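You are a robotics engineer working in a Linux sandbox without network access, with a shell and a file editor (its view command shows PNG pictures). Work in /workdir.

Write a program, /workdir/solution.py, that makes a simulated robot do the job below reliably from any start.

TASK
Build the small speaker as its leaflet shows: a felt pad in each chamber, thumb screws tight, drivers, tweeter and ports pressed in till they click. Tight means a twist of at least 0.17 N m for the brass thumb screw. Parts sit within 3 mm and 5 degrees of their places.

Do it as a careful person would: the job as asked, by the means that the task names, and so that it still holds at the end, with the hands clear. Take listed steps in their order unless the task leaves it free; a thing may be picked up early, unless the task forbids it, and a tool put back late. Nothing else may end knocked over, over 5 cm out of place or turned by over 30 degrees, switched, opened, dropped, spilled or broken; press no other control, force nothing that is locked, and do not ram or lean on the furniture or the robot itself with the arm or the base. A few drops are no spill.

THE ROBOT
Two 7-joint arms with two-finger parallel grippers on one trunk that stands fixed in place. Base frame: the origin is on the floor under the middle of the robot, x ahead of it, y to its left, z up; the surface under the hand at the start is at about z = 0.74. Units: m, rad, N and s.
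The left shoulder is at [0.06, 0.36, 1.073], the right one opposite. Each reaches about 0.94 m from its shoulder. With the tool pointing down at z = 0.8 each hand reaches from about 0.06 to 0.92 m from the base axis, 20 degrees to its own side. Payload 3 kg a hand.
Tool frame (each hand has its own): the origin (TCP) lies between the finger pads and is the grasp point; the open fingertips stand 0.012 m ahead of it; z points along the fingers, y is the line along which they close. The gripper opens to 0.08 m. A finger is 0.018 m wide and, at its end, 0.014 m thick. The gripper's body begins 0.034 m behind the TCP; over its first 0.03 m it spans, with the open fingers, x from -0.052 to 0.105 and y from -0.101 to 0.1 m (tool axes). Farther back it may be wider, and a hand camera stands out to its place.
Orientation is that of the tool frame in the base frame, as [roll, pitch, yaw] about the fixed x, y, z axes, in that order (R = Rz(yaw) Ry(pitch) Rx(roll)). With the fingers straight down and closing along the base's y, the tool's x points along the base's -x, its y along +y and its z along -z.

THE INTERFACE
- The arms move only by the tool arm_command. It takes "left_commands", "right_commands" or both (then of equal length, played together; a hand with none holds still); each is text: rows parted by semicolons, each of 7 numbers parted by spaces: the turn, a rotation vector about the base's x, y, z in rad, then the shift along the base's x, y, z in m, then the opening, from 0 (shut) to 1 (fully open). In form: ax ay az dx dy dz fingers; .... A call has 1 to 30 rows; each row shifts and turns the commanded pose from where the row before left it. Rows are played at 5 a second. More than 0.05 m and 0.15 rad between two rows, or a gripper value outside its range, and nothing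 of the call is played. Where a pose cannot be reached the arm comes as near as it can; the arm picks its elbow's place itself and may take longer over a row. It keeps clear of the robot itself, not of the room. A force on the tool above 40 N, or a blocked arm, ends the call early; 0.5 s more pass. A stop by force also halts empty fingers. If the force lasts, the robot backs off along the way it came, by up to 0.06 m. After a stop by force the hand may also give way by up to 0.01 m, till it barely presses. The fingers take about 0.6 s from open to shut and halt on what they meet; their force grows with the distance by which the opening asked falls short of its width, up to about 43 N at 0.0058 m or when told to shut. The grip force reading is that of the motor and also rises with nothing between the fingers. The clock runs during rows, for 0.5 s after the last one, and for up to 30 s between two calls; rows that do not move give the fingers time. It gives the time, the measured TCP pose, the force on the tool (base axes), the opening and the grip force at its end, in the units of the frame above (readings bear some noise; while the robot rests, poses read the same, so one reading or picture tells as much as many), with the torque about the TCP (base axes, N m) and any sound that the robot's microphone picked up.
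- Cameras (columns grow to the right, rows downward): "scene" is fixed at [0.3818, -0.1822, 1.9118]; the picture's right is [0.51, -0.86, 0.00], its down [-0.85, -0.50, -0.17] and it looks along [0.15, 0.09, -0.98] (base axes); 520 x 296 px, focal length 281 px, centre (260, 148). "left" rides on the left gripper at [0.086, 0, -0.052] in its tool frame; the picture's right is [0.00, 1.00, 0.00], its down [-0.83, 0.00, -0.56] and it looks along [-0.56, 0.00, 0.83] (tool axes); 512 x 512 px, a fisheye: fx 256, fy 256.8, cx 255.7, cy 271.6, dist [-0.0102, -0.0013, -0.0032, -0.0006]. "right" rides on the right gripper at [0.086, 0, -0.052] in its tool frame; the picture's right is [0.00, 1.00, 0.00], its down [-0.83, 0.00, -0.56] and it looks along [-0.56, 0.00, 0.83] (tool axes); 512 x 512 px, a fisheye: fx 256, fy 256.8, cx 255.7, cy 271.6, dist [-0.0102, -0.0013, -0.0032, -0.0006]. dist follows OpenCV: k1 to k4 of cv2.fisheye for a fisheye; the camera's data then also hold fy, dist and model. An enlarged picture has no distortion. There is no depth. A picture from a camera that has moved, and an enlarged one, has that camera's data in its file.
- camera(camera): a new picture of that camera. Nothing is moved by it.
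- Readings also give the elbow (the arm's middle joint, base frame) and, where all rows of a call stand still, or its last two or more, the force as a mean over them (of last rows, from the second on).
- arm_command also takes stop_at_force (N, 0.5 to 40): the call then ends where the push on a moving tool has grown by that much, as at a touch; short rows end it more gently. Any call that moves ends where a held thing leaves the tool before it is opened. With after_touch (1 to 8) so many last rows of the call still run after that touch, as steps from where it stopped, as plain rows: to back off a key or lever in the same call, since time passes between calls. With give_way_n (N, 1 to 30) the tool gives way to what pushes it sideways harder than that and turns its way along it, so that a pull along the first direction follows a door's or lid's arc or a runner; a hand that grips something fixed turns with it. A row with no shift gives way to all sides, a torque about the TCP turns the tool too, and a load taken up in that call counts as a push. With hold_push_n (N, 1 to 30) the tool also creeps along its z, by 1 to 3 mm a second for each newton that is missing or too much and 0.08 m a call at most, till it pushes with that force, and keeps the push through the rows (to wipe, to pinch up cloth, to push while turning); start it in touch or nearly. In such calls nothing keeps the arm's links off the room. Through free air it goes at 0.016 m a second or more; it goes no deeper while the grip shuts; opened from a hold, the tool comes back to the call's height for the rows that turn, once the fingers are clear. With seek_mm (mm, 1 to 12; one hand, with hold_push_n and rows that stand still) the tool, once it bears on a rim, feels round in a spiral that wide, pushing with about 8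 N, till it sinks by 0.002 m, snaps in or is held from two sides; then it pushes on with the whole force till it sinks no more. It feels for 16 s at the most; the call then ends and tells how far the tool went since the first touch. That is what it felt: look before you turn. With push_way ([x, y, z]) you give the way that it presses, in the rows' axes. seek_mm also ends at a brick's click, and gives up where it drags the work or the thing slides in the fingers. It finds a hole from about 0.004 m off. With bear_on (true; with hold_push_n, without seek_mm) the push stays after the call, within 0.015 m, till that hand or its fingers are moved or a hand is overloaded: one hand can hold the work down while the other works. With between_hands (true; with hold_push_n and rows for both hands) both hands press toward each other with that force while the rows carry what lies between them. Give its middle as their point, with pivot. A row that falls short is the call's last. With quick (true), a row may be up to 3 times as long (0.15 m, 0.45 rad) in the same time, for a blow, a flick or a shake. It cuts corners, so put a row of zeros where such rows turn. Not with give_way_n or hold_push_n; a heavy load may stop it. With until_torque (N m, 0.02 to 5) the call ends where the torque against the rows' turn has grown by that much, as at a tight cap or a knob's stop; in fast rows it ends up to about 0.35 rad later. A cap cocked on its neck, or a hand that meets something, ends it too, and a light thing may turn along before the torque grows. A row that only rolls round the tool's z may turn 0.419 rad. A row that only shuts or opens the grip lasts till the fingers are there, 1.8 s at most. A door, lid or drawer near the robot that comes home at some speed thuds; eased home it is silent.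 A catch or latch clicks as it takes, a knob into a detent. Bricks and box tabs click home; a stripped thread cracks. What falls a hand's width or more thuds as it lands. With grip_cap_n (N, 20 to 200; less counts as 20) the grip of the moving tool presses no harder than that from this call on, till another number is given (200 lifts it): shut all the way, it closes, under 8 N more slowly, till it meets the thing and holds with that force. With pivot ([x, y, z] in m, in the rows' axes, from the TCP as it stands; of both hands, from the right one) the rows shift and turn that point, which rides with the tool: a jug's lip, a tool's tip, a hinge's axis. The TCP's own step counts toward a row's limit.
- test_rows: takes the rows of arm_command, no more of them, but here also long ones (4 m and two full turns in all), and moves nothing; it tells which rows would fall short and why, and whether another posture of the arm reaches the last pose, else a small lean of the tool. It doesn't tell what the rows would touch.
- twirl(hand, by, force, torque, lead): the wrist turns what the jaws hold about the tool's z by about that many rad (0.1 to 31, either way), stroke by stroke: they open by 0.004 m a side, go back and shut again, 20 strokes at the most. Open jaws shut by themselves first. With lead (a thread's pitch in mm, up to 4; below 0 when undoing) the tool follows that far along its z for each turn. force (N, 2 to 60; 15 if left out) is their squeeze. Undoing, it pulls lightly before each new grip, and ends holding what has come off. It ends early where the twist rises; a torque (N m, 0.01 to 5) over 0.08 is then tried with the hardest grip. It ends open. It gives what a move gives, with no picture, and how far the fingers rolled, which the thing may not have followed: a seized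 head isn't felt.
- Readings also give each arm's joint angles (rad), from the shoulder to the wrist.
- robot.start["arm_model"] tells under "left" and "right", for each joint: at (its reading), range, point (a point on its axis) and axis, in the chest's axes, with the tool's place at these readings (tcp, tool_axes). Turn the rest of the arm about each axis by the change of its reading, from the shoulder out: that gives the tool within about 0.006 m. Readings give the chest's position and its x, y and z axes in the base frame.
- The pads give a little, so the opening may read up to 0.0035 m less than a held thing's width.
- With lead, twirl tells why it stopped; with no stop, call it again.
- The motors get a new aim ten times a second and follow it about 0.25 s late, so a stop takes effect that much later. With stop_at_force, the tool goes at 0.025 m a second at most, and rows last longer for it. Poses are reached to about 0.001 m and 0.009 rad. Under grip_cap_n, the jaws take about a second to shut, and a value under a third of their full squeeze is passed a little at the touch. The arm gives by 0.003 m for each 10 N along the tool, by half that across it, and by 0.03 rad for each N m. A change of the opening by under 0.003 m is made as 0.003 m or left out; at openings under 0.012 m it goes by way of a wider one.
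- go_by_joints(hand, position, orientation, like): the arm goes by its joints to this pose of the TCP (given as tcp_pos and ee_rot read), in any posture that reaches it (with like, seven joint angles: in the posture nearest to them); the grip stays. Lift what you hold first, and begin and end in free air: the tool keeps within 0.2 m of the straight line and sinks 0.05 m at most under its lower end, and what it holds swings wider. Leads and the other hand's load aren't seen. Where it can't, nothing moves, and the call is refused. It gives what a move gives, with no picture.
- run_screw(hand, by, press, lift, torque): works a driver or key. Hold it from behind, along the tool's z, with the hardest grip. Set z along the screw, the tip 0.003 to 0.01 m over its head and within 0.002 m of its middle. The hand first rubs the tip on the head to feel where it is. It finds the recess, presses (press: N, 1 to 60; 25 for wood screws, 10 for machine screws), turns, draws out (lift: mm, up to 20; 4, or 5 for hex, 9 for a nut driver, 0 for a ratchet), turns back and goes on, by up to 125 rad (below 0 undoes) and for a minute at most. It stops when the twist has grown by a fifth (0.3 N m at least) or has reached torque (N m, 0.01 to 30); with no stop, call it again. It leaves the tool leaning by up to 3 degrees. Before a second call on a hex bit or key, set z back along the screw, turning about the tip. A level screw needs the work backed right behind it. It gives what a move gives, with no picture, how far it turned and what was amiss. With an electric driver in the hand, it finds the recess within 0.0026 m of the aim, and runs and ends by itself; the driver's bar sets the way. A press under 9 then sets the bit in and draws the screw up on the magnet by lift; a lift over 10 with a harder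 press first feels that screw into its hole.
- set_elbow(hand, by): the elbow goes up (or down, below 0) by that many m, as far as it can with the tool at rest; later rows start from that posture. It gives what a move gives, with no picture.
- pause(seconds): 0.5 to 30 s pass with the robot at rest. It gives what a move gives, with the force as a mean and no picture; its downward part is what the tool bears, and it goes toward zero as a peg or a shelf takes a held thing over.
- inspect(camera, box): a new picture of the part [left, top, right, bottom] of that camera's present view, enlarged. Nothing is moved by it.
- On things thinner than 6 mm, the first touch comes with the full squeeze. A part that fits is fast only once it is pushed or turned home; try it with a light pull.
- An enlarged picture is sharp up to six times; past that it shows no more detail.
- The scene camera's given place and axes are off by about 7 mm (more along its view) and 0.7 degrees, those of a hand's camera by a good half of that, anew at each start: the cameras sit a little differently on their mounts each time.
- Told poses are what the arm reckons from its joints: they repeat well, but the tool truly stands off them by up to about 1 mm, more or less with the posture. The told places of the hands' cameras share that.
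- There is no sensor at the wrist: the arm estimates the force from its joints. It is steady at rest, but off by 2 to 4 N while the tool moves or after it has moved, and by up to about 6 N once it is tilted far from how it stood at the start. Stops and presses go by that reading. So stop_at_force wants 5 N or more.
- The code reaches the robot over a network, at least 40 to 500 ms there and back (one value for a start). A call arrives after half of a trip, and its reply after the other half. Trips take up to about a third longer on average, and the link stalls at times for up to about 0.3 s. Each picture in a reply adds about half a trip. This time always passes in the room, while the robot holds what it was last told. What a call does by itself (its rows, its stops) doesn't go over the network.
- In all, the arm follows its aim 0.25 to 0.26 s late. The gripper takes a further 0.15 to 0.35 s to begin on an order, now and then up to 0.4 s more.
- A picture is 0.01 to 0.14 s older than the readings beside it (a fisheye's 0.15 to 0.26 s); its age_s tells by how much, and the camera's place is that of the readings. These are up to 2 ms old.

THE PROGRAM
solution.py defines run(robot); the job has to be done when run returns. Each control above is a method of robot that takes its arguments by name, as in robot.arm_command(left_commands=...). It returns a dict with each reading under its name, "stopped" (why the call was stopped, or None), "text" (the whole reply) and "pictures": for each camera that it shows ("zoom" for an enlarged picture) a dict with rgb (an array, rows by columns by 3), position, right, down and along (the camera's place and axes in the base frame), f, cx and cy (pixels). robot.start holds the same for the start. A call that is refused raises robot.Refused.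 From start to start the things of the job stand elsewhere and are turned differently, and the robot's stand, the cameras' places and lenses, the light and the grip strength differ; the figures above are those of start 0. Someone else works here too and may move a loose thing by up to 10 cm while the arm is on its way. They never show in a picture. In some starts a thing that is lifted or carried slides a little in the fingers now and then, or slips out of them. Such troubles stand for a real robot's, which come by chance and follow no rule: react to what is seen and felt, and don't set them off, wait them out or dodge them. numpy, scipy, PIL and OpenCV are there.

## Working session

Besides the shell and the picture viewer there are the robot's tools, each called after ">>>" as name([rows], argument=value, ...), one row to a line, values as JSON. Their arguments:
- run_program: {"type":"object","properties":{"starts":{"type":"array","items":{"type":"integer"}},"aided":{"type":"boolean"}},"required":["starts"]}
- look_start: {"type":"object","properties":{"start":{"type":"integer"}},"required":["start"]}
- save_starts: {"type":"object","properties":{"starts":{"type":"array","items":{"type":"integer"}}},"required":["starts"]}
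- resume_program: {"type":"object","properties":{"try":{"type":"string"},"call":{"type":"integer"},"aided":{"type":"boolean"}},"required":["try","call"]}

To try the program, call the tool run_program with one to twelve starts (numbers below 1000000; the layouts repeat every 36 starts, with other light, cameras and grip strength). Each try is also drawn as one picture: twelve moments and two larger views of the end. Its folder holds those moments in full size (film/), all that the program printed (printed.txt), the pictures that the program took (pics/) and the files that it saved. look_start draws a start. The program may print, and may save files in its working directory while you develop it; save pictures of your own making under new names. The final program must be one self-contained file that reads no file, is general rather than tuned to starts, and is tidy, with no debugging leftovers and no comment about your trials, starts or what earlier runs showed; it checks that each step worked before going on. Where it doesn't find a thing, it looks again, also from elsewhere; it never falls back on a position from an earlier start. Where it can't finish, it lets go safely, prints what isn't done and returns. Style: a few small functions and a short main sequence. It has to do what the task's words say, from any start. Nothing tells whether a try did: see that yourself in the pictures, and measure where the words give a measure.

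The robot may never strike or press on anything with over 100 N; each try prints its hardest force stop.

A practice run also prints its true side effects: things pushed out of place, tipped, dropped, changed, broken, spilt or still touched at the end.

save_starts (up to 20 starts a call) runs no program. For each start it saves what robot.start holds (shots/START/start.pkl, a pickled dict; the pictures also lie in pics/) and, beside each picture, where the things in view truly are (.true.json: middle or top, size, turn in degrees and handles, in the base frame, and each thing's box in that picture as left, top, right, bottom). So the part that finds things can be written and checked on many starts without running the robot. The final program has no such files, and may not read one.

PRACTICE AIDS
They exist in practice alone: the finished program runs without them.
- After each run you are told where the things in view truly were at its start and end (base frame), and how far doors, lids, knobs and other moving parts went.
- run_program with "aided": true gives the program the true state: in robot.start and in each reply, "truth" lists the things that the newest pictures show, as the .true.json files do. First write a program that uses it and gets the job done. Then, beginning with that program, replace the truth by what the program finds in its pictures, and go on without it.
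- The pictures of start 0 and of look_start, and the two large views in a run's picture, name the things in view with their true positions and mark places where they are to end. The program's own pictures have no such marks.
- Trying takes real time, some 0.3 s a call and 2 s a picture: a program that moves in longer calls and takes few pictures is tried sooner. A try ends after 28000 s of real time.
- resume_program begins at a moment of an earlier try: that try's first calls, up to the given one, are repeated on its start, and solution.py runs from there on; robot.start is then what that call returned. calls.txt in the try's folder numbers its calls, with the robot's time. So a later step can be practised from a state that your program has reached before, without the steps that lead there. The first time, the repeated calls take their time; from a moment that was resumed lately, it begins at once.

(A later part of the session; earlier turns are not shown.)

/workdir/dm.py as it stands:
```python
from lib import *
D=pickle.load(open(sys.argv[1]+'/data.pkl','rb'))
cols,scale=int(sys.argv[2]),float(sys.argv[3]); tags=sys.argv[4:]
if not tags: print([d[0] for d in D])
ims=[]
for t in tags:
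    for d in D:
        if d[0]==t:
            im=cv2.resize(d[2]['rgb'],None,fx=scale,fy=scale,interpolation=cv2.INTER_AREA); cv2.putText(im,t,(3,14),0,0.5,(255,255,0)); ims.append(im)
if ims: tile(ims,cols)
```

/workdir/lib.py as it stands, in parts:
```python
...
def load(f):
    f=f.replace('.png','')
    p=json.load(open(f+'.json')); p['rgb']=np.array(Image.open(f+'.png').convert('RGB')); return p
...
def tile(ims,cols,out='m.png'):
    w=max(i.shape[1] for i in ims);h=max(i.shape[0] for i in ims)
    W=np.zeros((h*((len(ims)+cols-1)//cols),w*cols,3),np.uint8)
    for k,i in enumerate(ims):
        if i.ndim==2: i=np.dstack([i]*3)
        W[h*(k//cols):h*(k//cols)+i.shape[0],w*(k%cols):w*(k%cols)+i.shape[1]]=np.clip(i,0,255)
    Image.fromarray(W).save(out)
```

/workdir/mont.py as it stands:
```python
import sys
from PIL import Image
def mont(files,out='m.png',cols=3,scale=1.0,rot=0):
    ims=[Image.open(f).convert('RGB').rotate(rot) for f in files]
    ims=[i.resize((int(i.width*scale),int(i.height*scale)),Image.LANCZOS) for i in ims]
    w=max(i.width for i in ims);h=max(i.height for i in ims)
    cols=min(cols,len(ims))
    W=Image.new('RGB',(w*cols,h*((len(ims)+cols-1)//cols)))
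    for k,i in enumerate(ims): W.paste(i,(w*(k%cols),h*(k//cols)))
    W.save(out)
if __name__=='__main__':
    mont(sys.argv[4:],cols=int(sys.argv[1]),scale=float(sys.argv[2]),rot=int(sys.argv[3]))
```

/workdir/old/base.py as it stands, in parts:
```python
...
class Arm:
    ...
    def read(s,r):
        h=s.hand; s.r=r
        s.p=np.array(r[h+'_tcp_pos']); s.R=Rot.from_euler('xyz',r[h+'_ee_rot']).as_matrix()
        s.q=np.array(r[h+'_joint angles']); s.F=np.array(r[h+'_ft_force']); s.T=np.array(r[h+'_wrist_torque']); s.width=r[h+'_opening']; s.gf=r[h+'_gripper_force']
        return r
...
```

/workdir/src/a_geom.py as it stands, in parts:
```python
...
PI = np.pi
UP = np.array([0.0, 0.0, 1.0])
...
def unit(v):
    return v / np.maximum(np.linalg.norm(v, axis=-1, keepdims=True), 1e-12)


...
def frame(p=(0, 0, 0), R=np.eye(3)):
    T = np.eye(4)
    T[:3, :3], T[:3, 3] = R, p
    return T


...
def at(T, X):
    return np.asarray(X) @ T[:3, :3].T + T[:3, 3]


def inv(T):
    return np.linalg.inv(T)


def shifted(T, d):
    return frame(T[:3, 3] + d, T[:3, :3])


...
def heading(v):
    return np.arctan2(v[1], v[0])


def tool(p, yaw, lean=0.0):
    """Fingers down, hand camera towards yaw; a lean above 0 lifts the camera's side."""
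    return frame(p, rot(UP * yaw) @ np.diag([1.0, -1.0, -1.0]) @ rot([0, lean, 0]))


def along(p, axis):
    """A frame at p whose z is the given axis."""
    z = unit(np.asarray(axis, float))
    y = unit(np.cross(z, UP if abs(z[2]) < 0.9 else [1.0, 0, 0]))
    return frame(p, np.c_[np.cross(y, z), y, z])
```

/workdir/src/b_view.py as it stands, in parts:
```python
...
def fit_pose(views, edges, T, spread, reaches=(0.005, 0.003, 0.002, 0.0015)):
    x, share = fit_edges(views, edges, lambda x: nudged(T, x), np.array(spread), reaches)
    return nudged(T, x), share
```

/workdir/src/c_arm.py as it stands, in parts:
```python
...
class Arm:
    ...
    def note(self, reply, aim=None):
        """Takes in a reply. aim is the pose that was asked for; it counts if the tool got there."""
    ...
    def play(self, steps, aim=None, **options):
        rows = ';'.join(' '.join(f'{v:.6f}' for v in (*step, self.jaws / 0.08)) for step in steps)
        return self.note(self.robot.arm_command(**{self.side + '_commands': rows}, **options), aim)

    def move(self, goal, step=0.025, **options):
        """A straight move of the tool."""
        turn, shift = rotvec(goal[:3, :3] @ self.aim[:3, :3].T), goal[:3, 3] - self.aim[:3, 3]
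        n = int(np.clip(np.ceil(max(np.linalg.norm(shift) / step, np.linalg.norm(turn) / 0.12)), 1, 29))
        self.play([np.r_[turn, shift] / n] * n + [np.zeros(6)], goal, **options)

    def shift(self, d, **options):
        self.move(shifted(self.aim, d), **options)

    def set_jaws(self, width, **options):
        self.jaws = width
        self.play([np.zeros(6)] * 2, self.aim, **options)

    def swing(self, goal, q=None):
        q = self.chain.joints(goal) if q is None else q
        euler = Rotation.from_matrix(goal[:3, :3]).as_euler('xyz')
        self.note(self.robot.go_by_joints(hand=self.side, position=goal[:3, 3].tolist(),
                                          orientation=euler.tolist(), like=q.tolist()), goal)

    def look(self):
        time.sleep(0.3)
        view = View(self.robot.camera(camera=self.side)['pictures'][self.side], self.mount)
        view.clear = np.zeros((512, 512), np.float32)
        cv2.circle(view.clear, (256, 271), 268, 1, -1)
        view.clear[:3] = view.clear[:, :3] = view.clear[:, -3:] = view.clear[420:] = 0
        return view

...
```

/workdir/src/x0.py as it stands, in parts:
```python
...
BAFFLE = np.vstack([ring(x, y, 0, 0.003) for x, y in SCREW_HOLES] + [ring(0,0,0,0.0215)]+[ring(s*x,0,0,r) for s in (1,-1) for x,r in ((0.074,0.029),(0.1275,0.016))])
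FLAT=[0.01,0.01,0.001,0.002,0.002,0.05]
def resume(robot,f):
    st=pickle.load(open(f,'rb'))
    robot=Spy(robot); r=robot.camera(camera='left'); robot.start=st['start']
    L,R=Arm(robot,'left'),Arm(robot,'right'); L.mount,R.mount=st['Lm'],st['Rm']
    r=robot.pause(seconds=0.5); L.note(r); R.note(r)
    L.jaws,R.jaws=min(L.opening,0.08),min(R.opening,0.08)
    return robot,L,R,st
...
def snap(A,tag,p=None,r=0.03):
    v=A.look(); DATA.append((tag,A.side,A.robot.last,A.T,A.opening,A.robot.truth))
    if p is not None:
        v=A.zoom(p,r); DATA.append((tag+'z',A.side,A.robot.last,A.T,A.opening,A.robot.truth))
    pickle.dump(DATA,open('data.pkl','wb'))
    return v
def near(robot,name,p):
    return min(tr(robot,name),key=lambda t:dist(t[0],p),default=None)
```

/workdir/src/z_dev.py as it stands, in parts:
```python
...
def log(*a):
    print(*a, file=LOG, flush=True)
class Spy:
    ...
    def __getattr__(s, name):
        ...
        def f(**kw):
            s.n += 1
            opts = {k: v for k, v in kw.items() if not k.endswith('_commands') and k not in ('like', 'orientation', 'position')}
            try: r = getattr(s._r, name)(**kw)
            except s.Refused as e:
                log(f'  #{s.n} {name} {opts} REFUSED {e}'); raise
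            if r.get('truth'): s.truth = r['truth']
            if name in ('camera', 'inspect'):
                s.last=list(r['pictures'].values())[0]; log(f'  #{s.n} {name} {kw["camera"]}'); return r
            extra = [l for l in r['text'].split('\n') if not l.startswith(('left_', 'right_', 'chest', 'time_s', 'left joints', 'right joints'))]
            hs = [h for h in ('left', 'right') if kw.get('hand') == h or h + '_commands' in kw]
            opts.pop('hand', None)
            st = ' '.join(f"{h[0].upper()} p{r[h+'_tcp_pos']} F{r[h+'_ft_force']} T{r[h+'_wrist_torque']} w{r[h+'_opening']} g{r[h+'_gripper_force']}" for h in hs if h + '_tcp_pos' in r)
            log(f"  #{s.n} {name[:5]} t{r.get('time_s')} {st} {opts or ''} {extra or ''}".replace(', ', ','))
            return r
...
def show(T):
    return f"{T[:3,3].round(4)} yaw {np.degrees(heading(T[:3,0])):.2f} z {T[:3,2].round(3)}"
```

View /workdir/m.png

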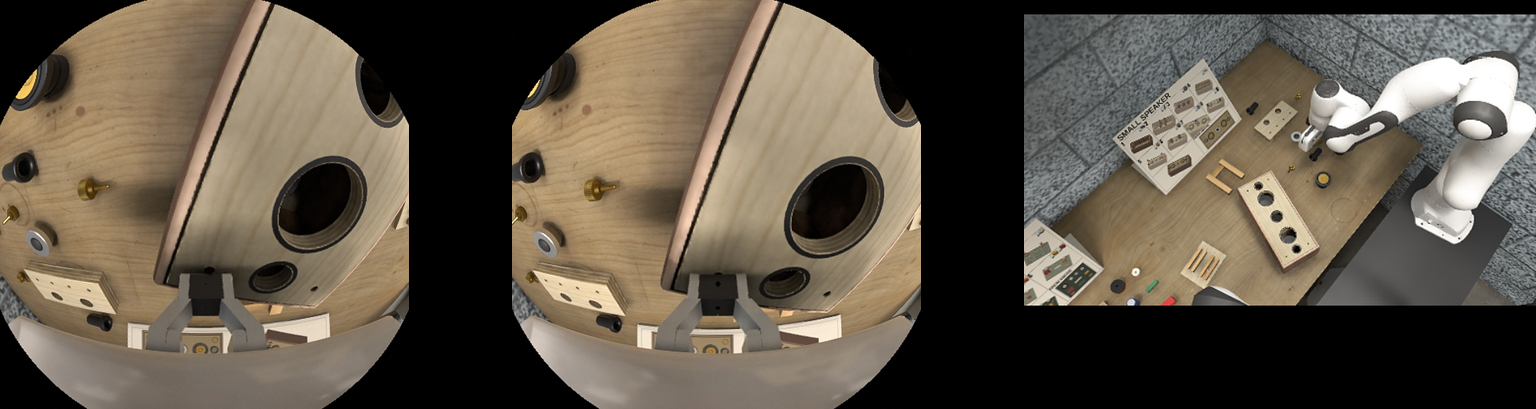

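```bash
cd /workdir; sed -i "s/'left joints', 'right joints'/'left joints', 'right joints', 'stops so far'/" src/z_dev.py; python3 - <<'E'
s=open('/workdir/src/z_dev.py').read()
s=s.replace("            opts.pop('hand', None)\n","            opts.pop('hand', None); extra = [l.split('; the commanded')[0].replace('the force on the tool changed by as much as was asked','TOUCH') for l in extra]\n")
open('/workdir/src/z_dev.py','w').write(s)
E
cat > src/x5.py <<'E'
class Lost(Exception): pass
def chk(A):
    if A.opening<0.001 or 'left the tool' in A.text: raise Lost
def over(robot,L,R,c,y,centre,gz,stem,top,wg,wr,name):
    c=np.array(c); tip=np.array([np.cos(y),np.sin(y),0])
    part=along(c-tip*centre,-tip)
    g=tool(c+tip*(stem-centre)+UP*gz,y)
    R.set_jaws(wg); R.swing(shifted(g,UP*0.1)); snap(R,name+'above',c,0.04); R.move(shifted(g,UP*0.03))
    R.move(g,step=0.005,stop_at_force=8); R.set_jaws(0); snap(R,name+'shut',c,0.04)
    held=inv(R.T)@part
    R.shift(UP*0.12); chk(R); log(near(robot,name,R.p))
    s=np.sqrt(0.5)
    G=frame([0.5,-0.25,0.92],np.c_[[0,-s,-s],np.cross([0,s,-s],[0,-s,-s]),[0,s,-s]])
    R.swing(G); chk(R); snap(R,name+'offer',R.p,0.04); log(near(robot,name,R.p))
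    P=R.T@held; a=P[:3,2]; x=np.array([0,s,-s]); x=unit(x-a*(a@x))
    K=frame(P[:3,3]+a*top,np.c_[x,np.cross(-a,x),-a])
    L.set_jaws(wr); L.swing(shifted(K,a*0.10)); snap(L,name+'take0',P[:3,3])
    L.move(shifted(K,a*0.03)); snap(L,name+'take1',P[:3,3])
    L.move(K,step=0.005,stop_at_force=8)
    L.set_jaws(0); R.set_jaws(wg); R.move(R.aim@frame([0.03,0,-0.05])); snap(R,name+'gave',P[:3,3]-a*0.015,0.04)
    snap(L,name+'take4',P[:3,3]-a*0.015,0.04); log(show(L.T),near(robot,name,L.p))
    R.swing(tool([0.35,-0.45,1.08],PI))
def run(robot):
    robot,L,R,st=resume(robot,'/workdir/runs/007_start2/state.pkl'); baf=st['baf']; Z=[np.zeros(6)]*2
    for c,y,hy in (([0.543,-0.303,0.751],-6,-0.041),([0.54,-0.135,0.751],96,0.041)):
      try:
        over(robot,L,R,c,np.radians(y),0.016,0.004,0.024,0.001,0.03,0.04,'screw')
        h=at(baf,[0.131,hy,0])
        L.swing(tool(h+UP*0.06,PI)); chk(L); L.move(tool(h+UP*0.037,PI)); snap(L,'hole1',L.p-UP*0.02,0.03)
        L.move(tool(h+UP*0.018,PI),step=0.003,stop_at_force=6); snap(L,'hole2',L.p-UP*0.02,0.03); log(h,near(robot,'screw',L.p))
        if L.p[2]>0.868:
            L.play(Z,hold_push_n=8,seek_mm=4); snap(L,'seek',L.p-UP*0.02); log(near(robot,'screw',L.p))
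        for k in range(4):
            L.note(robot.twirl(hand='left',by=31,torque=0.25,lead=0.8)); log(L.q,show(L.T)); t=L.text; snap(L,'tw%d'%k,L.p-UP*0.01); log(near(robot,'screw',L.p))
            if L.stopped or 'stopped' in t: break
        L.jaws=0.04; L.shift(UP*0.1); snap(L,'screwed',h); log(near(robot,'screw',L.p))
      except Lost: log('LOST')
      L.swing(tool([0.35,0.3,1.08],PI))
    for name,c,top,x,w,wp in (('driver',[0.416,-0.174],0.783,0.074,0.08,0.05),('tweeter',[0.608,-0.253],0.764,0,0.07,0.028)):
      try:
        R.set_jaws(w); g=tool([c[0],c[1],top+0.001],PI-0.5)
        R.swing(shifted(g,UP*0.1)); R.move(shifted(g,UP*0.03)); R.move(g,step=0.005,stop_at_force=8); R.set_jaws(0)
        R.shift(UP*0.15); chk(R)
        p=at(baf,[x,0,0]); yaw=heading(baf[:3,0])+PI
        R.swing(tool(p+UP*0.10,yaw)); chk(R); v=R.look(); b,sh=fit_pose([v],BAFFLE,baf,FLAT); log('baf',show(b),sh); p=at(b,[x,0,0])
        R.move(tool(p+UP*(top-0.74+0.008),yaw)); snap(R,name+'over',R.p-UP*0.015,0.045); log(near(robot,name,R.p))
        R.move(tool(p+UP*0.014,yaw),step=0.005,stop_at_force=8); log(near(robot,name,R.p))
        R.set_jaws(w); R.shift(UP*0.02); snap(R,name+'in',p,0.045); log(near(robot,name,R.p))
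        R.set_jaws(wp); R.shift(-UP*0.03,step=0.003,stop_at_force=6)
        for f in (10,20,30):
            R.play([np.zeros(6)]*8,hold_push_n=f); snap(R,name+'press%d'%f,p,0.045); log(near(robot,name,R.p))
        R.shift(UP*0.1); snap(R,name+'left',p,0.045); log(near(robot,name,R.p))
      except Lost: log('LOST')
    try:
        R.swing(tool([0.45,-0.25,1.0],PI))
        over(robot,L,R,[0.506,-0.248,0.755],np.radians(-90),0.0255,0.002,0.03,0.003,0.05,0.055,'port')
        h=at(baf,[0.1275,0,0]); yaw=heading(baf[:3,0])+PI
        L.swing(tool(h+UP*0.09,yaw)); chk(L); L.move(tool(h+UP*0.06,yaw)); snap(L,'portover',L.p-UP*0.03,0.04)
        L.move(tool(h+UP*0.02,yaw),step=0.005,stop_at_force=6); snap(L,'portin',h,0.04); log(h,near(robot,'port',L.p))
        L.set_jaws(0.044); L.shift(UP*0.02); snap(L,'portin2',h,0.04); log(near(robot,'port',L.p))
        L.set_jaws(0.015); L.shift(-UP*0.04,step=0.003,stop_at_force=6)
        for f in (10,20,30):
            L.play([np.zeros(6)]*8,hold_push_n=f); snap(L,'portpress%d'%f,h,0.045); log(near(robot,'port',L.p))
        L.shift(UP*0.1); snap(L,'portleft',h,0.045); log(near(robot,'port',L.p))
    except Lost: log('LOST')
E
cat src/a_geom.py src/b_view.py src/c_arm.py src/z_dev.py src/x0.py src/x5.py > solution.py
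```

```text
(no output)
```

>>> resume_program(try="007_start2", call=129, aided=true)

```text
start 2: the program ran to its end; ended at 639 s after 183 calls; force stops 1, the hardest at 40 N; side effects: none; picture: runs/010_start2/film.png
truly, at the start (base frame, m): small speaker cabinet middle [0.439, 0.057, 0.79], turned 161.0 degrees; window brace middle [0.511, 0.323, 0.787], turned -80.0 degrees; window brace middle [0.563, 0.332, 0.787], turned -80.0 degrees; felt pad middle [0.655, 0.337, 0.75], turned -59.0 degrees; felt pad middle [0.748, 0.347, 0.75], turned -146.0 degrees; felt pad middle [0.767, 0.251, 0.75], turned -90.0 degrees; small baffle middle [0.705, 0.047, 0.768], turned -85.0 degrees; brass thumb screw middle [0.54, -0.135, 0.751], turned 96.0 degrees; brass thumb screw middle [0.543, -0.303, 0.751], turned -6.0 degrees; brass thumb screw middle [0.732, -0.402, 0.751], turned 70.0 degrees; brass thumb screw middle [0.601, -0.402, 0.751], turned 133.0 degrees; cone driver middle [0.416, -0.174, 0.762], turned -165.0 degrees; cone driver middle [0.45, -0.326, 0.762], turned -110.0 degrees; dome tweeter middle [0.608, -0.253, 0.753], turned 39.0 degrees; port tube middle [0.831, -0.243, 0.755], turned 4.0 degrees; port tube middle [0.506, -0.248, 0.755], turned -167.0 degrees
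truly, at the end (base frame, m): small speaker cabinet middle [0.439, 0.058, 0.79], turned 162.0 degrees; felt pad middle [0.359, 0.085, 0.759], turned -81.0 degrees; small baffle middle [0.44, 0.058, 0.834], turned -18.0 degrees; brass thumb screw middle [0.54, -0.135, 0.751], turned 96.0 degrees; brass thumb screw middle [0.551, -0.022, 0.839], turned 108.0 degrees; brass thumb screw middle [0.732, -0.402, 0.751], turned 70.0 degrees; brass thumb screw middle [0.601, -0.402, 0.751], turned 133.0 degrees; cone driver middle [0.51, 0.035, 0.827], turned -155.0 degrees; cone driver middle [0.45, -0.326, 0.762], turned -110.0 degrees; dome tweeter middle [0.44, 0.058, 0.836], turned 49.0 degrees; port tube middle [0.831, -0.243, 0.755], turned 4.0 degrees; port tube middle [0.561, 0.027, 0.858], turned -84.0 degrees; baffle rest middle [0.705, 0.046, 0.751], turned -85.0 degrees; speaker leaflet middle [0.925, 0.034, 0.873], turned -88.0 degrees; fittings block middle [0.72, -0.26, 0.752], turned -90.0 degrees; brace rack middle [0.537, 0.328, 0.753], turned -80.0 degrees
```

```bash
cd /workdir; grep -v -e camera -e inspect runs/010_start2/log.txt | sed 's/ T\[[^]]*\]//' | awk '/stop_at|hold_push|twirl|heard|LOST|left the|^\(|^\[|^baf/' | cut -c1-330
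```

```text
  #8 arm_c t217.2 R p[0.5516,-0.3036,0.7553] F[0.9,-0.2,-0.2] w0.0303 g0.1 {'stop_at_force': 8} 
([0.542, -0.303, 0.871], -74.0, 90)
([0.5, -0.24, 0.924], -91.0, 45)
  #23 arm_c t232.4 L p[0.4993,-0.2287,0.9356] F[1.3,0.0,-0.5] w0.0398 g0.1 {'stop_at_force': 8} 
[ 0.4996 -0.2287  0.9357] yaw 90.13 z [ 0.003 -0.705 -0.709] ([0.499, -0.24, 0.924], -91.0, 45)
  #36 arm_c t248.8 L p[0.5522,-0.0259,0.8727] F[-0.4,1.1,1.2] w0.0208 g30.7 {'stop_at_force': 6} ['stopped in row 4 (left hand): TOUCH']
[ 0.5523 -0.0256  0.8404] ([0.552, -0.026, 0.856], -1.0, 1)
  #39 arm_c t254.9 L p[0.5507,-0.0225,0.8606] F[0.4,-0.1,0.4] w0.0208 g31.2 {'hold_push_n': 8,'seek_mm': 4} ['the left tool went since the first touch: [-0.0017,0.0032,-0.012]','stopped in row 2 (left hand): it sank and bears again,or is held from two sides']
([0.55, -0.023, 0.843], 2.0, 0)
  #42 twirl t318.5 L p[0.55,-0.0229,0.8559] F[-1.3,0.7,1.8] w0.0331 g0.1 {'by': 31,'torque': 0.25,'lead': 0.8} ['fingers rolled: 20.246','strokes: 7']
[-0.129  0.752  0.867  1.894 -0.763  0.871 -3.414] [ 0.55   -0.0229  0.8559] yaw -80.67 z [ 0.002  0.009 -1.   ]
([0.55, -0.023, 0.841], -73.0, 0)
  #45 twirl t379.6 L p[0.549,-0.0225,0.8534] F[-0.3,-0.1,1.5] w0.0341 g0.0 {'by': 31,'torque': 0.25,'lead': 0.8} ['fingers rolled: 15.708','strokes: 6']
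[-0.131  0.754  0.867  1.899 -0.778  0.862 -3.407] [ 0.549  -0.0225  0.8534] yaw -80.96 z [ 0.009  0.009 -1.   ]
([0.549, -0.023, 0.839], 114.0, 0)
  #48 twirl t445.7 L p[0.5499,-0.0241,0.8552] F[-0.4,-0.1,-0.3] w0.0331 g0.0 {'by': 31,'torque': 0.25,'lead': 0.8} ['fingers rolled: 10.978','strokes: 7']
[ 0.253  0.565  0.433  1.93  -0.365  0.719 -1.021] [ 0.5499 -0.0241  0.8552] yaw 69.67 z [ 0.008  0.006 -1.   ]
([0.55, -0.023, 0.839], 112.0, 0)
  #51 twirl t489.2 L p[0.5499,-0.0229,0.856] F[-1.6,0.0,-0.2] w0.0338 g0.1 {'by': 31,'torque': 0.25,'lead': 0.8} ['fingers rolled: 7.348','strokes: 5','stopped: the twist at the wrist rose to the torque asked for']
[ 0.068  0.623  0.632  1.925 -0.543  0.759 -2.042] [ 0.5499 -0.0229  0.856 ] yaw 4.87 z [ 0.014  0.005 -1.   ]
([0.55, -0.023, 0.839], 108.0, 0)
([0.55, -0.023, 0.839], 108.0, 0)
  #63 arm_c t504.0 R p[0.5395,-0.1263,0.789] F[-1.5,0.1,2.7] w0.0302 g0.0 {'stop_at_force': 8} ['stopped in row 2 (right hand): TOUCH']
LOST
  #72 arm_c t516.2 R p[0.4157,-0.174,0.7837] F[0.7,0.6,-0.9] w0.0798 g0.0 {'stop_at_force': 8} 
baf [0.439  0.0582 0.8403] yaw -18.00 z [ 0.003 -0.001  1.   ] 0.6778523489932886
([0.509, 0.035, 0.87], -155.0, 0)
  #80 arm_c t527.1 R p[0.5094,0.0353,0.8547] F[0.5,-0.3,-1.9] w0.0597 g31.0 {'stop_at_force': 8} 
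([0.509, 0.035, 0.834], -155.0, 0)
([0.51, 0.035, 0.828], -155.0, 0)
  #86 arm_c t533.6 R p[0.5091,0.0352,0.8622] F[0.1,-0.9,0.6] w0.0497 g0.0 {'stop_at_force': 6} ['stopped in row 6 (right hand): TOUCH']
  #87 arm_c t535.8 R p[0.5095,0.0356,0.862] F[-1.9,-3.2,10.1] w0.0497 g0.1 {'hold_push_n': 10} 
([0.51, 0.035, 0.828], -155.0, 0)
  #90 arm_c t538.6 R p[0.5096,0.0362,0.8609] F[-5.3,-3.4,19.5] w0.0499 g0.3 {'hold_push_n': 20} ['heard: snap']
([0.51, 0.035, 0.827], -155.0, 0)
  #93 arm_c t541.5 R p[0.5096,0.0362,0.8609] F[-8.4,-6.4,29.9] w0.0499 g0.9 {'hold_push_n': 30} 
([0.51, 0.035, 0.827], -155.0, 0)
([0.51, 0.035, 0.827], -155.0, 0)
  #102 arm_c t551.0 R p[0.6081,-0.2528,0.7648] F[0.6,0.7,0.0] w0.0697 g0.0 {'stop_at_force': 8} 
baf [0.4394 0.0585 0.8399] yaw -17.99 z [ 0.001 -0.001  1.   ] 0.6898148148148148
([0.44, 0.058, 0.861], 49.0, 0)
  #110 arm_c t561.0 R p[0.4396,0.0587,0.8539] F[-0.1,-0.5,-1.1] w0.0447 g31.1 {'stop_at_force': 8} 
([0.44, 0.058, 0.843], 49.0, 0)
([0.44, 0.058, 0.837], 49.0, 0)
  #116 arm_c t567.4 R p[0.4395,0.0587,0.8623] F[0.4,-0.7,-0.2] w0.0278 g0.1 {'stop_at_force': 6} ['stopped in row 6 (right hand): TOUCH']
  #117 arm_c t569.6 R p[0.4396,0.0591,0.8622] F[-2.4,-3.8,10.8] w0.0278 g0.4 {'hold_push_n': 10} 
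([0.44, 0.059, 0.837], 49.0, 0)
  #120 arm_c t572.5 R p[0.4396,0.0591,0.862] F[-4.8,-6.5,19.7] w0.0278 g0.1 {'hold_push_n': 20} 
([0.44, 0.059, 0.836], 49.0, 0)
  #123 arm_c t575.3 R p[0.4396,0.0593,0.8612] F[-9.1,-8.5,31.1] w0.0289 g2.7 {'hold_push_n': 30} ['heard: snap']
([0.44, 0.058, 0.836], 49.0, 0)
([0.44, 0.058, 0.836], 49.0, 0)
  #135 arm_c t589.0 R p[0.5065,-0.2526,0.7573] F[-0.4,0.0,-0.6] w0.0498 g0.1 {'stop_at_force': 8} 
([0.506, -0.249, 0.874], -172.0, 83)
([0.5, -0.246, 0.921], -136.0, 38)
  #150 arm_c t605.2 L p[0.5001,-0.2252,0.9419] F[0.6,-1.0,0.8] w0.0549 g0.2 {'stop_at_force': 8} 
[ 0.5005 -0.2251  0.942 ] yaw 90.18 z [-0.003 -0.711 -0.703] ([0.5, -0.245, 0.921], -136.0, 38)
  #163 arm_c t621.0 L p[0.562,0.0143,0.8953] F[-0.8,0.2,-0.2] w0.0326 g31.4 {'stop_at_force': 6} ['stopped in row 3 (left hand): TOUCH']
[0.5622 0.0143 0.8405] ([0.561, 0.014, 0.866], -70.0, 8)
([0.561, 0.027, 0.858], -83.0, 27)
  #171 arm_c t628.0 L p[0.5625,0.014,0.9016] F[-0.2,0.9,1.0] w0.0146 g0.1 {'stop_at_force': 6} ['stopped in row 7 (left hand): TOUCH']
  #172 arm_c t630.2 L p[0.5628,0.0138,0.9012] F[-0.2,2.2,9.8] w0.0148 g0.1 {'hold_push_n': 10} 
([0.561, 0.027, 0.858], -83.0, 27)
  #175 arm_c t633.1 L p[0.5638,0.0134,0.901] F[-0.8,2.7,20.6] w0.0148 g0.8 {'hold_push_n': 20} 
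([0.561, 0.026, 0.858], -82.0, 27)
  #178 arm_c t636.0 L p[0.5647,0.0132,0.9008] F[-2.1,4.0,30.1] w0.015 g0.9 {'hold_push_n': 30} 
([0.562, 0.026, 0.858], -82.0, 26)
([0.561, 0.027, 0.858], -84.0, 27)
```

```bash
cd /workdir; python3 dm.py runs/010_start2 5 0.6 seekz tw1z screwedz driverpress20z driverleftz tweeterinz tweeterpress30z tweeterleftz portshutz porttake0z porttake1z portgavez porttake4z portoverz portleftz; mv m.png m1.png
```

```text
(no output)
```

View /workdir/m1.png

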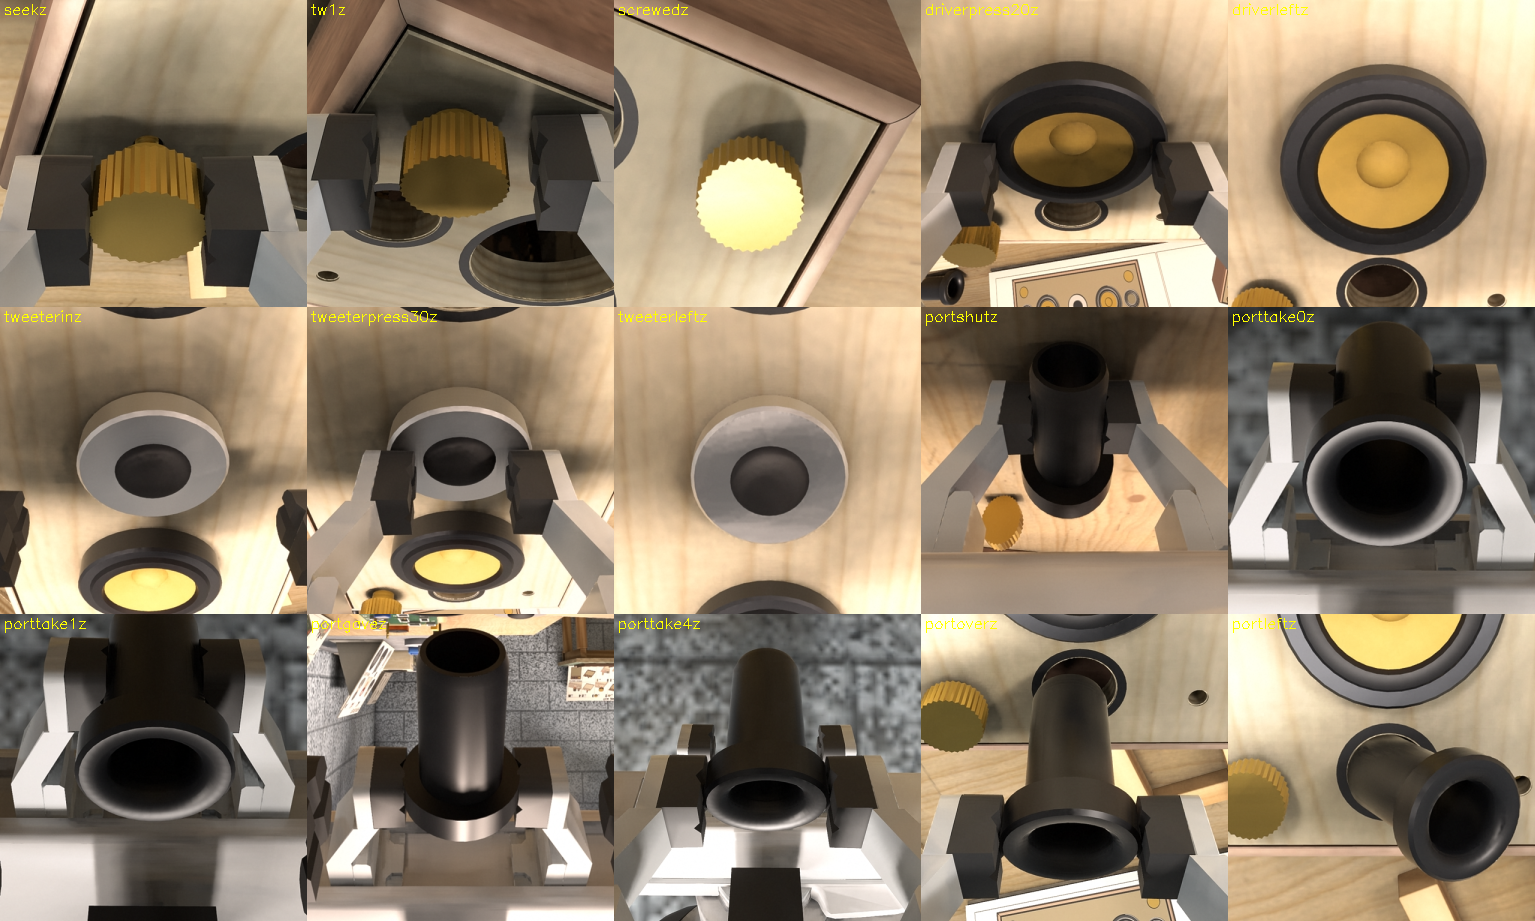

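```bash
cd /workdir; python3 mont.py 6 0.5 0 $(for s in $(seq 0 17); do echo shots/$s/pics/000_right.png; done); python3 -c "
import pickle
d=pickle.load(open('runs/005_start2/data.pkl','rb')); print(type(d), len(d)); 
L=d if isinstance(d,list) else d[0]
print([(x[0],x[1]) if isinstance(x,tuple) else type(x) for x in L])"
```

```text
<class 'tuple'> 2
[('survey', 'left'), ('survey', 'right'), ('survey', 'right'), ('survey', 'right'), ('survey', 'right'), ('cal', 'right'), ('cal', 'right'), ('cal', 'right'), ('cal', 'right'), ('cal', 'left'), ('cal', 'left'), ('cal', 'left'), ('cal', 'left'), ('survey', 'left'), ('survey', 'left'), ('brace', 'left'), ('brace', 'left'), ('baffle', 'left')]
```

View /workdir/m.png

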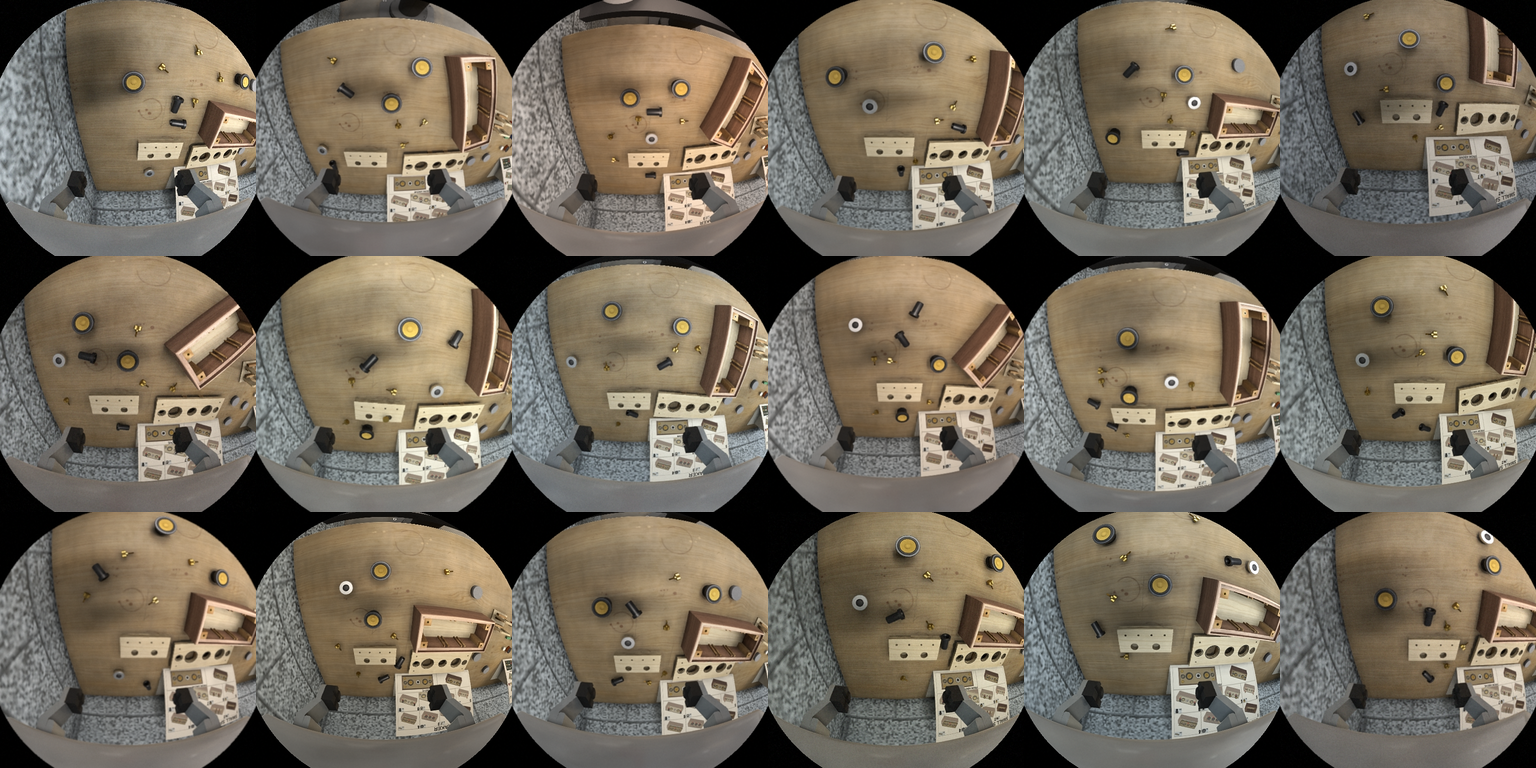

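```bash
cd /workdir; cat > t1.py <<'E'
from lib import *
def feats(rgb,s=0.8):
    L=np.log(cv2.GaussianBlur(rgb.astype(np.float32),(0,0),s)+6)
    return L[...,0]-L[...,2], L[...,1]-(L[...,0]+L[...,2])/2, L.mean(2)
ims=[]
for s,idx in ((1,(2,15)),(9,(3,15))):
    D,truth=pickle.load(open(f'runs/005_start{s}/data.pkl','rb'))
    for i in idx:
        tag,h,p,_,_=D[i]
        w,g,l=feats(p['rgb'])
        m=np.zeros((512,512),bool); m[30:300,100:400]=1; m&=p['rgb'].max(2)>20
        w0,g0=np.median(w[m]),np.median(g[m]); print(s,tag,h,w0,g0)
        ims+=[p['rgb'][:420],(128+(w-w0)*250)[:420],(128+(g-g0)*1000)[:420]]
tile([cv2.resize(np.clip(i,0,255).astype(np.uint8),None,fx=.85,fy=.85,interpolation=cv2.INTER_AREA) for i in ims],3)
E
python3 t1.py
```

```text
1 survey right 0.3783344 0.048580885
1 brace left 0.39071226 0.065291405
9 survey right 0.4077561 0.04028821
9 brace left 0.36791754 0.066450834
```

View /workdir/m.png

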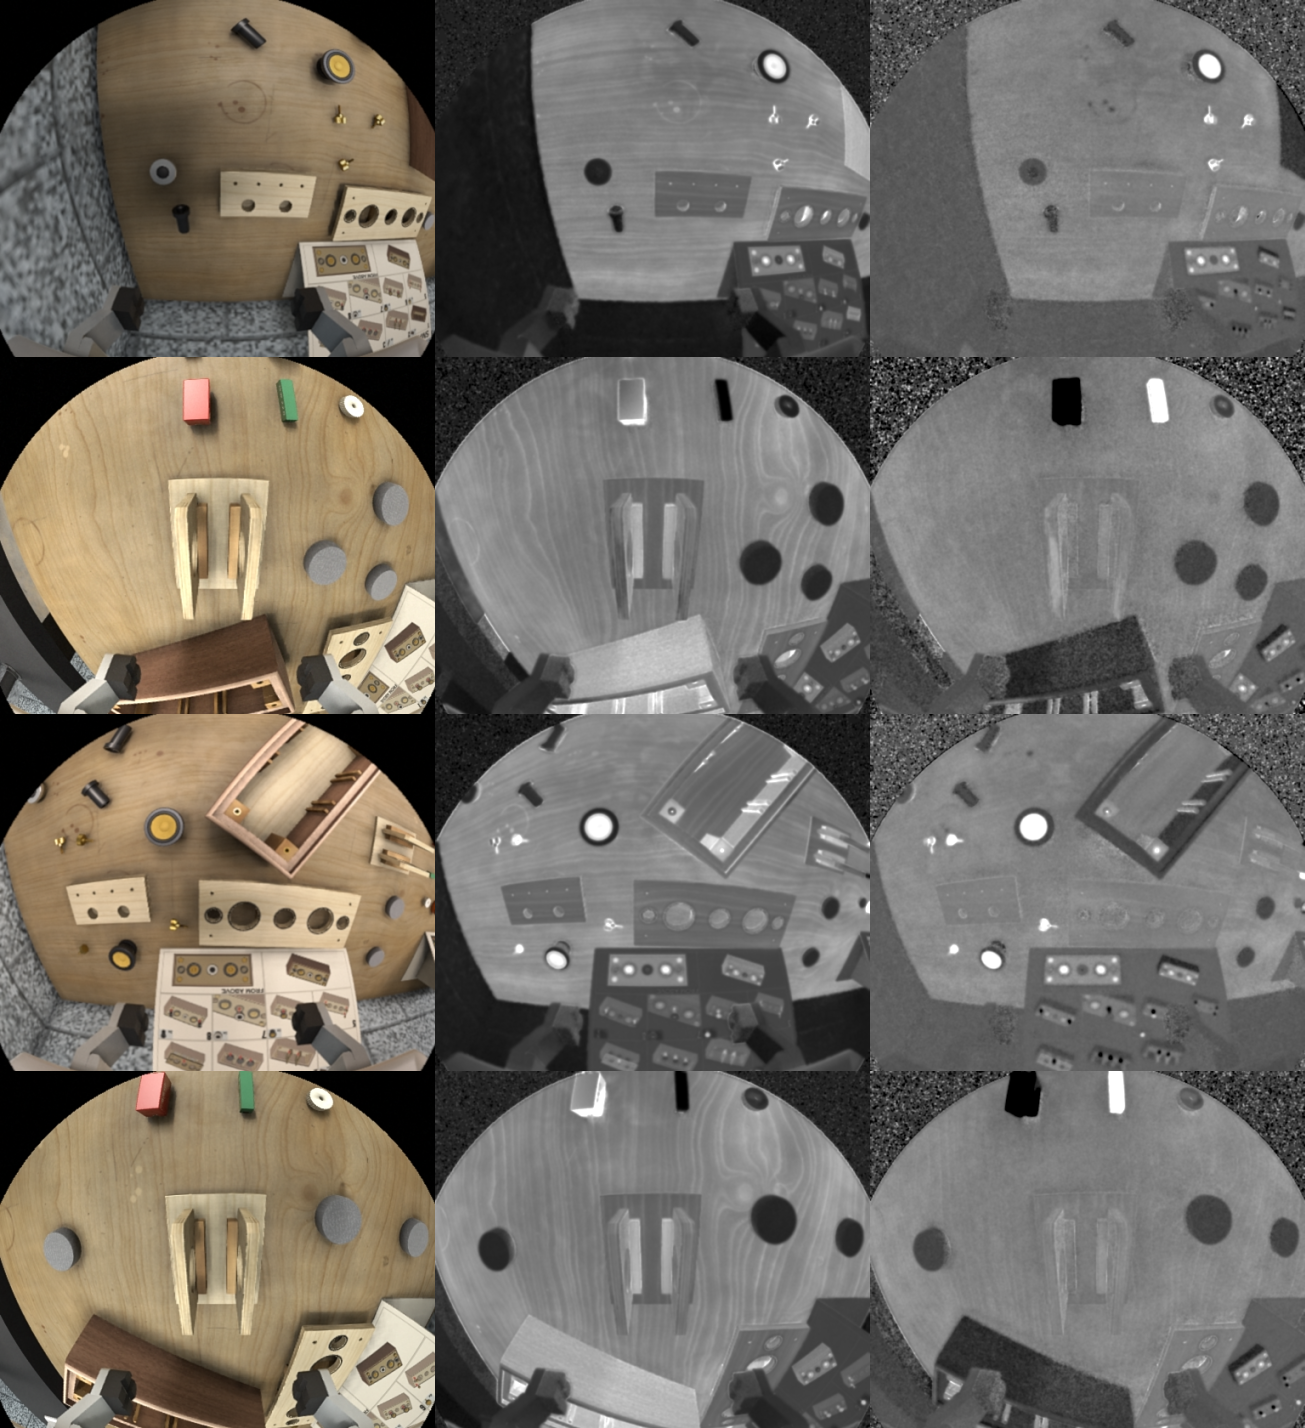

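```bash
cd /workdir; cat > src/x6.py <<'E'
def run(robot):
    robot,L,R,st=resume(robot,'/workdir/runs/007_start2/state.pkl'); Z=[np.zeros(6)]*2
    def yaw(): L.look(); return near(robot,'screw',L.p)
    log(yaw(),L.q)
    p=np.array([0.5500,-0.0230,0.8555])
    L.jaws=0.034; L.shift(UP*0.03); L.swing(tool(p+UP*0.03,PI+1.0)); L.move(tool(p,PI+1.0)); log(L.q)
    turn=lambda a:np.array([0,0,-a,0,0,0])
    for k in range(2): L.play([turn(0.1)]+Z); log('free',L.torque[2])
    L.set_jaws(0); log('shut',L.torque[2],yaw())
    for k in range(12):
        L.play([turn(0.04)]+Z); log('tight',round(heading(L.T[:3,0]),3),L.torque[2],yaw() if k%3==2 else '')
    L.play([turn(0.1)]*8+Z); log('long',round(heading(L.T[:3,0]),3),L.torque[2],yaw())
    L.set_jaws(0.034); log('open',L.torque[2],yaw())
    L.play([turn(0.1)]+Z); log('free',L.torque[2])
    L.play([turn(-0.1)]*3+Z); log('free back',L.torque[2])
    L.set_jaws(0)
    for k in range(6):
        L.play([turn(-0.03)]+Z); log('undo',round(heading(L.T[:3,0]),3),L.torque[2],yaw() if k%2 else '')
    L.play([turn(-0.3)]*3+Z); log('undone',L.torque[2],yaw())
    L.play([turn(0.1)]*2+Z); log('loose',L.torque[2],yaw())
    L.play([turn(0.06)]*25+Z,until_torque=0.22); log('until',round(heading(L.T[:3,0]),3),L.torque[2],yaw())
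    L.play([turn(-0.3)]*3+Z); log('undone',L.torque[2],yaw())
    L.note(robot.twirl(hand='left',by=10,force=60,torque=0.22,lead=0.8)); log(yaw())
E
cat src/a_geom.py src/b_view.py src/c_arm.py src/z_dev.py src/x0.py src/x6.py > solution.py; sed -n 172,177p runs/010_start2/calls.txt
```

```text
172 318.9 s camera
173 319.0 s inspect
174 379.6 s twirl
175 380.0 s camera
176 380.2 s inspect
177 445.7 s twirl
```

>>> resume_program(try="010_start2", call=174, aided=true)

```text
start 2: the program ran to its end; ended at 445 s after 52 calls; force stops 0; side effects: none; picture: runs/011_start2/film.png
truly, at the start (base frame, m): small speaker cabinet middle [0.439, 0.057, 0.79], turned 161.0 degrees; window brace middle [0.511, 0.323, 0.787], turned -80.0 degrees; window brace middle [0.563, 0.332, 0.787], turned -80.0 degrees; felt pad middle [0.655, 0.337, 0.75], turned -59.0 degrees; felt pad middle [0.748, 0.347, 0.75], turned -146.0 degrees; felt pad middle [0.767, 0.251, 0.75], turned -90.0 degrees; small baffle middle [0.705, 0.047, 0.768], turned -85.0 degrees; brass thumb screw middle [0.54, -0.135, 0.751], turned 96.0 degrees; brass thumb screw middle [0.543, -0.303, 0.751], turned -6.0 degrees; brass thumb screw middle [0.732, -0.402, 0.751], turned 70.0 degrees; brass thumb screw middle [0.601, -0.402, 0.751], turned 133.0 degrees; cone driver middle [0.416, -0.174, 0.762], turned -165.0 degrees; cone driver middle [0.45, -0.326, 0.762], turned -110.0 degrees; dome tweeter middle [0.608, -0.253, 0.753], turned 39.0 degrees; port tube middle [0.831, -0.243, 0.755], turned 4.0 degrees; port tube middle [0.506, -0.248, 0.755], turned -167.0 degrees
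truly, at the end (base frame, m): small speaker cabinet middle [0.445, 0.079, 0.79], turned 169.0 degrees; window brace middle [0.408, 0.085, 0.787], turned -101.0 degrees; small baffle middle [0.446, 0.08, 0.834], turned -11.0 degrees; brass thumb screw middle [0.54, -0.135, 0.751], turned 96.0 degrees; brass thumb screw middle [0.566, 0.015, 0.839], turned 122.0 degrees; brass thumb screw middle [0.732, -0.402, 0.751], turned 70.0 degrees; brass thumb screw middle [0.601, -0.402, 0.751], turned 133.0 degrees; cone driver middle [0.416, -0.174, 0.762], turned -165.0 degrees; cone driver middle [0.45, -0.326, 0.762], turned -110.0 degrees; dome tweeter middle [0.608, -0.253, 0.753], turned 39.0 degrees; port tube middle [0.831, -0.243, 0.755], turned 4.0 degrees; port tube middle [0.506, -0.248, 0.755], turned -167.0 degrees; baffle rest middle [0.705, 0.046, 0.751], turned -85.0 degrees; fittings block middle [0.72, -0.26, 0.752], turned -90.0 degrees; brace rack middle [0.537, 0.328, 0.753], turned -80.0 degrees; speaker leaflet middle [0.925, 0.034, 0.873], turned -88.0 degrees
```

```bash
cd /workdir; grep -v -e camera -e inspect runs/011_start2/log.txt | cut -c1-250 | awk '/^  #/{ if ($0 ~ /stop|twirl|heard/ || NR<12) print; next} {print}'
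```

```text
  #2 pause t380.9  {'seconds': 0.5} 
([0.549, -0.023, 0.839], 114.0, 0) [-0.131  0.754  0.867  1.899 -0.778  0.862 -3.407]
  #4 arm_c t382.6 L p[0.5492,-0.0222,0.8834] F[0.0,-0.4,0.9] T[0.0,0.0,-0.1] w0.0341 g0.1  
  #5 go_by t390.3 L p[0.5499,-0.0237,0.8853] F[-0.6,-0.1,-0.1] T[-0.04,-0.02,-0.2] w0.0341 g0.0  
  #6 arm_c t391.5 L p[0.5498,-0.0232,0.8553] F[-1.7,0.2,1.6] T[-0.16,-0.13,0.01] w0.0341 g0.0  
[ 0.653  0.513  0.012  1.944 -0.012  0.682  1.674]
  #7 arm_c t392.7 L p[0.5501,-0.0231,0.8553] F[-0.6,0.4,1.1] T[0.04,-0.12,0.26] w0.0341 g0.1  
free 0.26
  #8 arm_c t393.9 L p[0.55,-0.0232,0.8552] F[-0.1,0.7,0.6] T[-0.03,0.11,-0.2] w0.0341 g0.0  
free -0.2
  #9 arm_c t395.3 L p[0.55,-0.0232,0.8552] F[-0.1,0.7,0.6] T[-0.02,0.11,-0.2] w0.0 g23.4  
shut -0.2 ([0.566, 0.014, 0.839], 122.0, 0)
tight -2.377 0.01 
tight -2.419 -0.02 
tight -2.458 -0.3 ([0.566, 0.014, 0.839], 122.0, 0)
tight -2.499 -0.02 
tight -2.54 -0.14 
tight -2.58 -0.06 ([0.566, 0.014, 0.839], 122.0, 0)
tight -2.619 -0.03 
tight -2.662 -0.03 
tight -2.702 -0.09 ([0.566, 0.014, 0.839], 122.0, 0)
tight -2.737 -0.18 
tight -2.784 -0.13 
tight -2.817 -0.05 ([0.566, 0.014, 0.839], 122.0, 0)
long 2.664 -0.04 ([0.566, 0.014, 0.839], 122.0, 0)
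open -0.03 ([0.566, 0.014, 0.839], 122.0, 0)
free 0.25
free back -0.14
undo 2.888 -0.04 
undo 2.918 -0.03 ([0.566, 0.015, 0.839], 122.0, 0)
undo 2.951 0.03 
undo 2.981 -0.1 ([0.566, 0.015, 0.839], 122.0, 0)
undo 3.012 0.07 
undo 3.038 -0.2 ([0.566, 0.015, 0.839], 122.0, 0)
undone -0.11 ([0.566, 0.015, 0.839], 122.0, 0)
loose 0.2 ([0.566, 0.015, 0.839], 122.0, 0)
until 2.242 0.11 ([0.566, 0.015, 0.839], 122.0, 0)
undone 0.06 ([0.566, 0.015, 0.839], 122.0, 0)
  #51 twirl t444.4 L p[0.5501,-0.0231,0.8558] F[-0.2,0.9,0.0] T[-0.04,0.09,0.04] w0.0 g24.0 {'by': 10,'force': 60,'torque': 0.22,'lead': 0.8} ['fingers rolled: 0.0','strokes: 0','stopped: the jaws are shut,and hold nothing']
([0.566, 0.015, 0.839], 122.0, 0)
```

```bash
cd /workdir; python3 - <<'E'
s=open('src/x6.py').read()
s=s.replace("L.jaws=0.034; L.shift(UP*0.03); L.swing(tool(p+UP*0.03,PI+1.0)); L.move(tool(p,PI+1.0)); log(L.q)","L.jaws=0.034; L.shift(UP*0.03); L.move(tool(p+UP*0.03,1.2)); L.move(tool(p+UP*0.03,PI)); L.move(tool(p,PI)); log(L.q,yaw())")
s=s.replace("    L.play([turn(-0.3)]*3+Z); log('undone',L.torque[2],yaw())\n    L.note","""    for tq in (0.1,0.15,0.3):
        L.play([turn(-0.3)]*3+Z); log('undone',L.torque[2],yaw()); L.play([turn(0.1)]*2+Z)
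        L.play([turn(0.06)]*25+Z,until_torque=tq); log('until',tq,round(heading(L.T[:3,0]),3),L.torque[2],yaw())
    L.play([turn(-0.3)]*3+Z); log('undone',L.torque[2],yaw())
    L.note""")
open('src/x6.py','w').write(s)
E
cat src/a_geom.py src/b_view.py src/c_arm.py src/z_dev.py src/x0.py src/x6.py > solution.py
```

```text
(no output)
```

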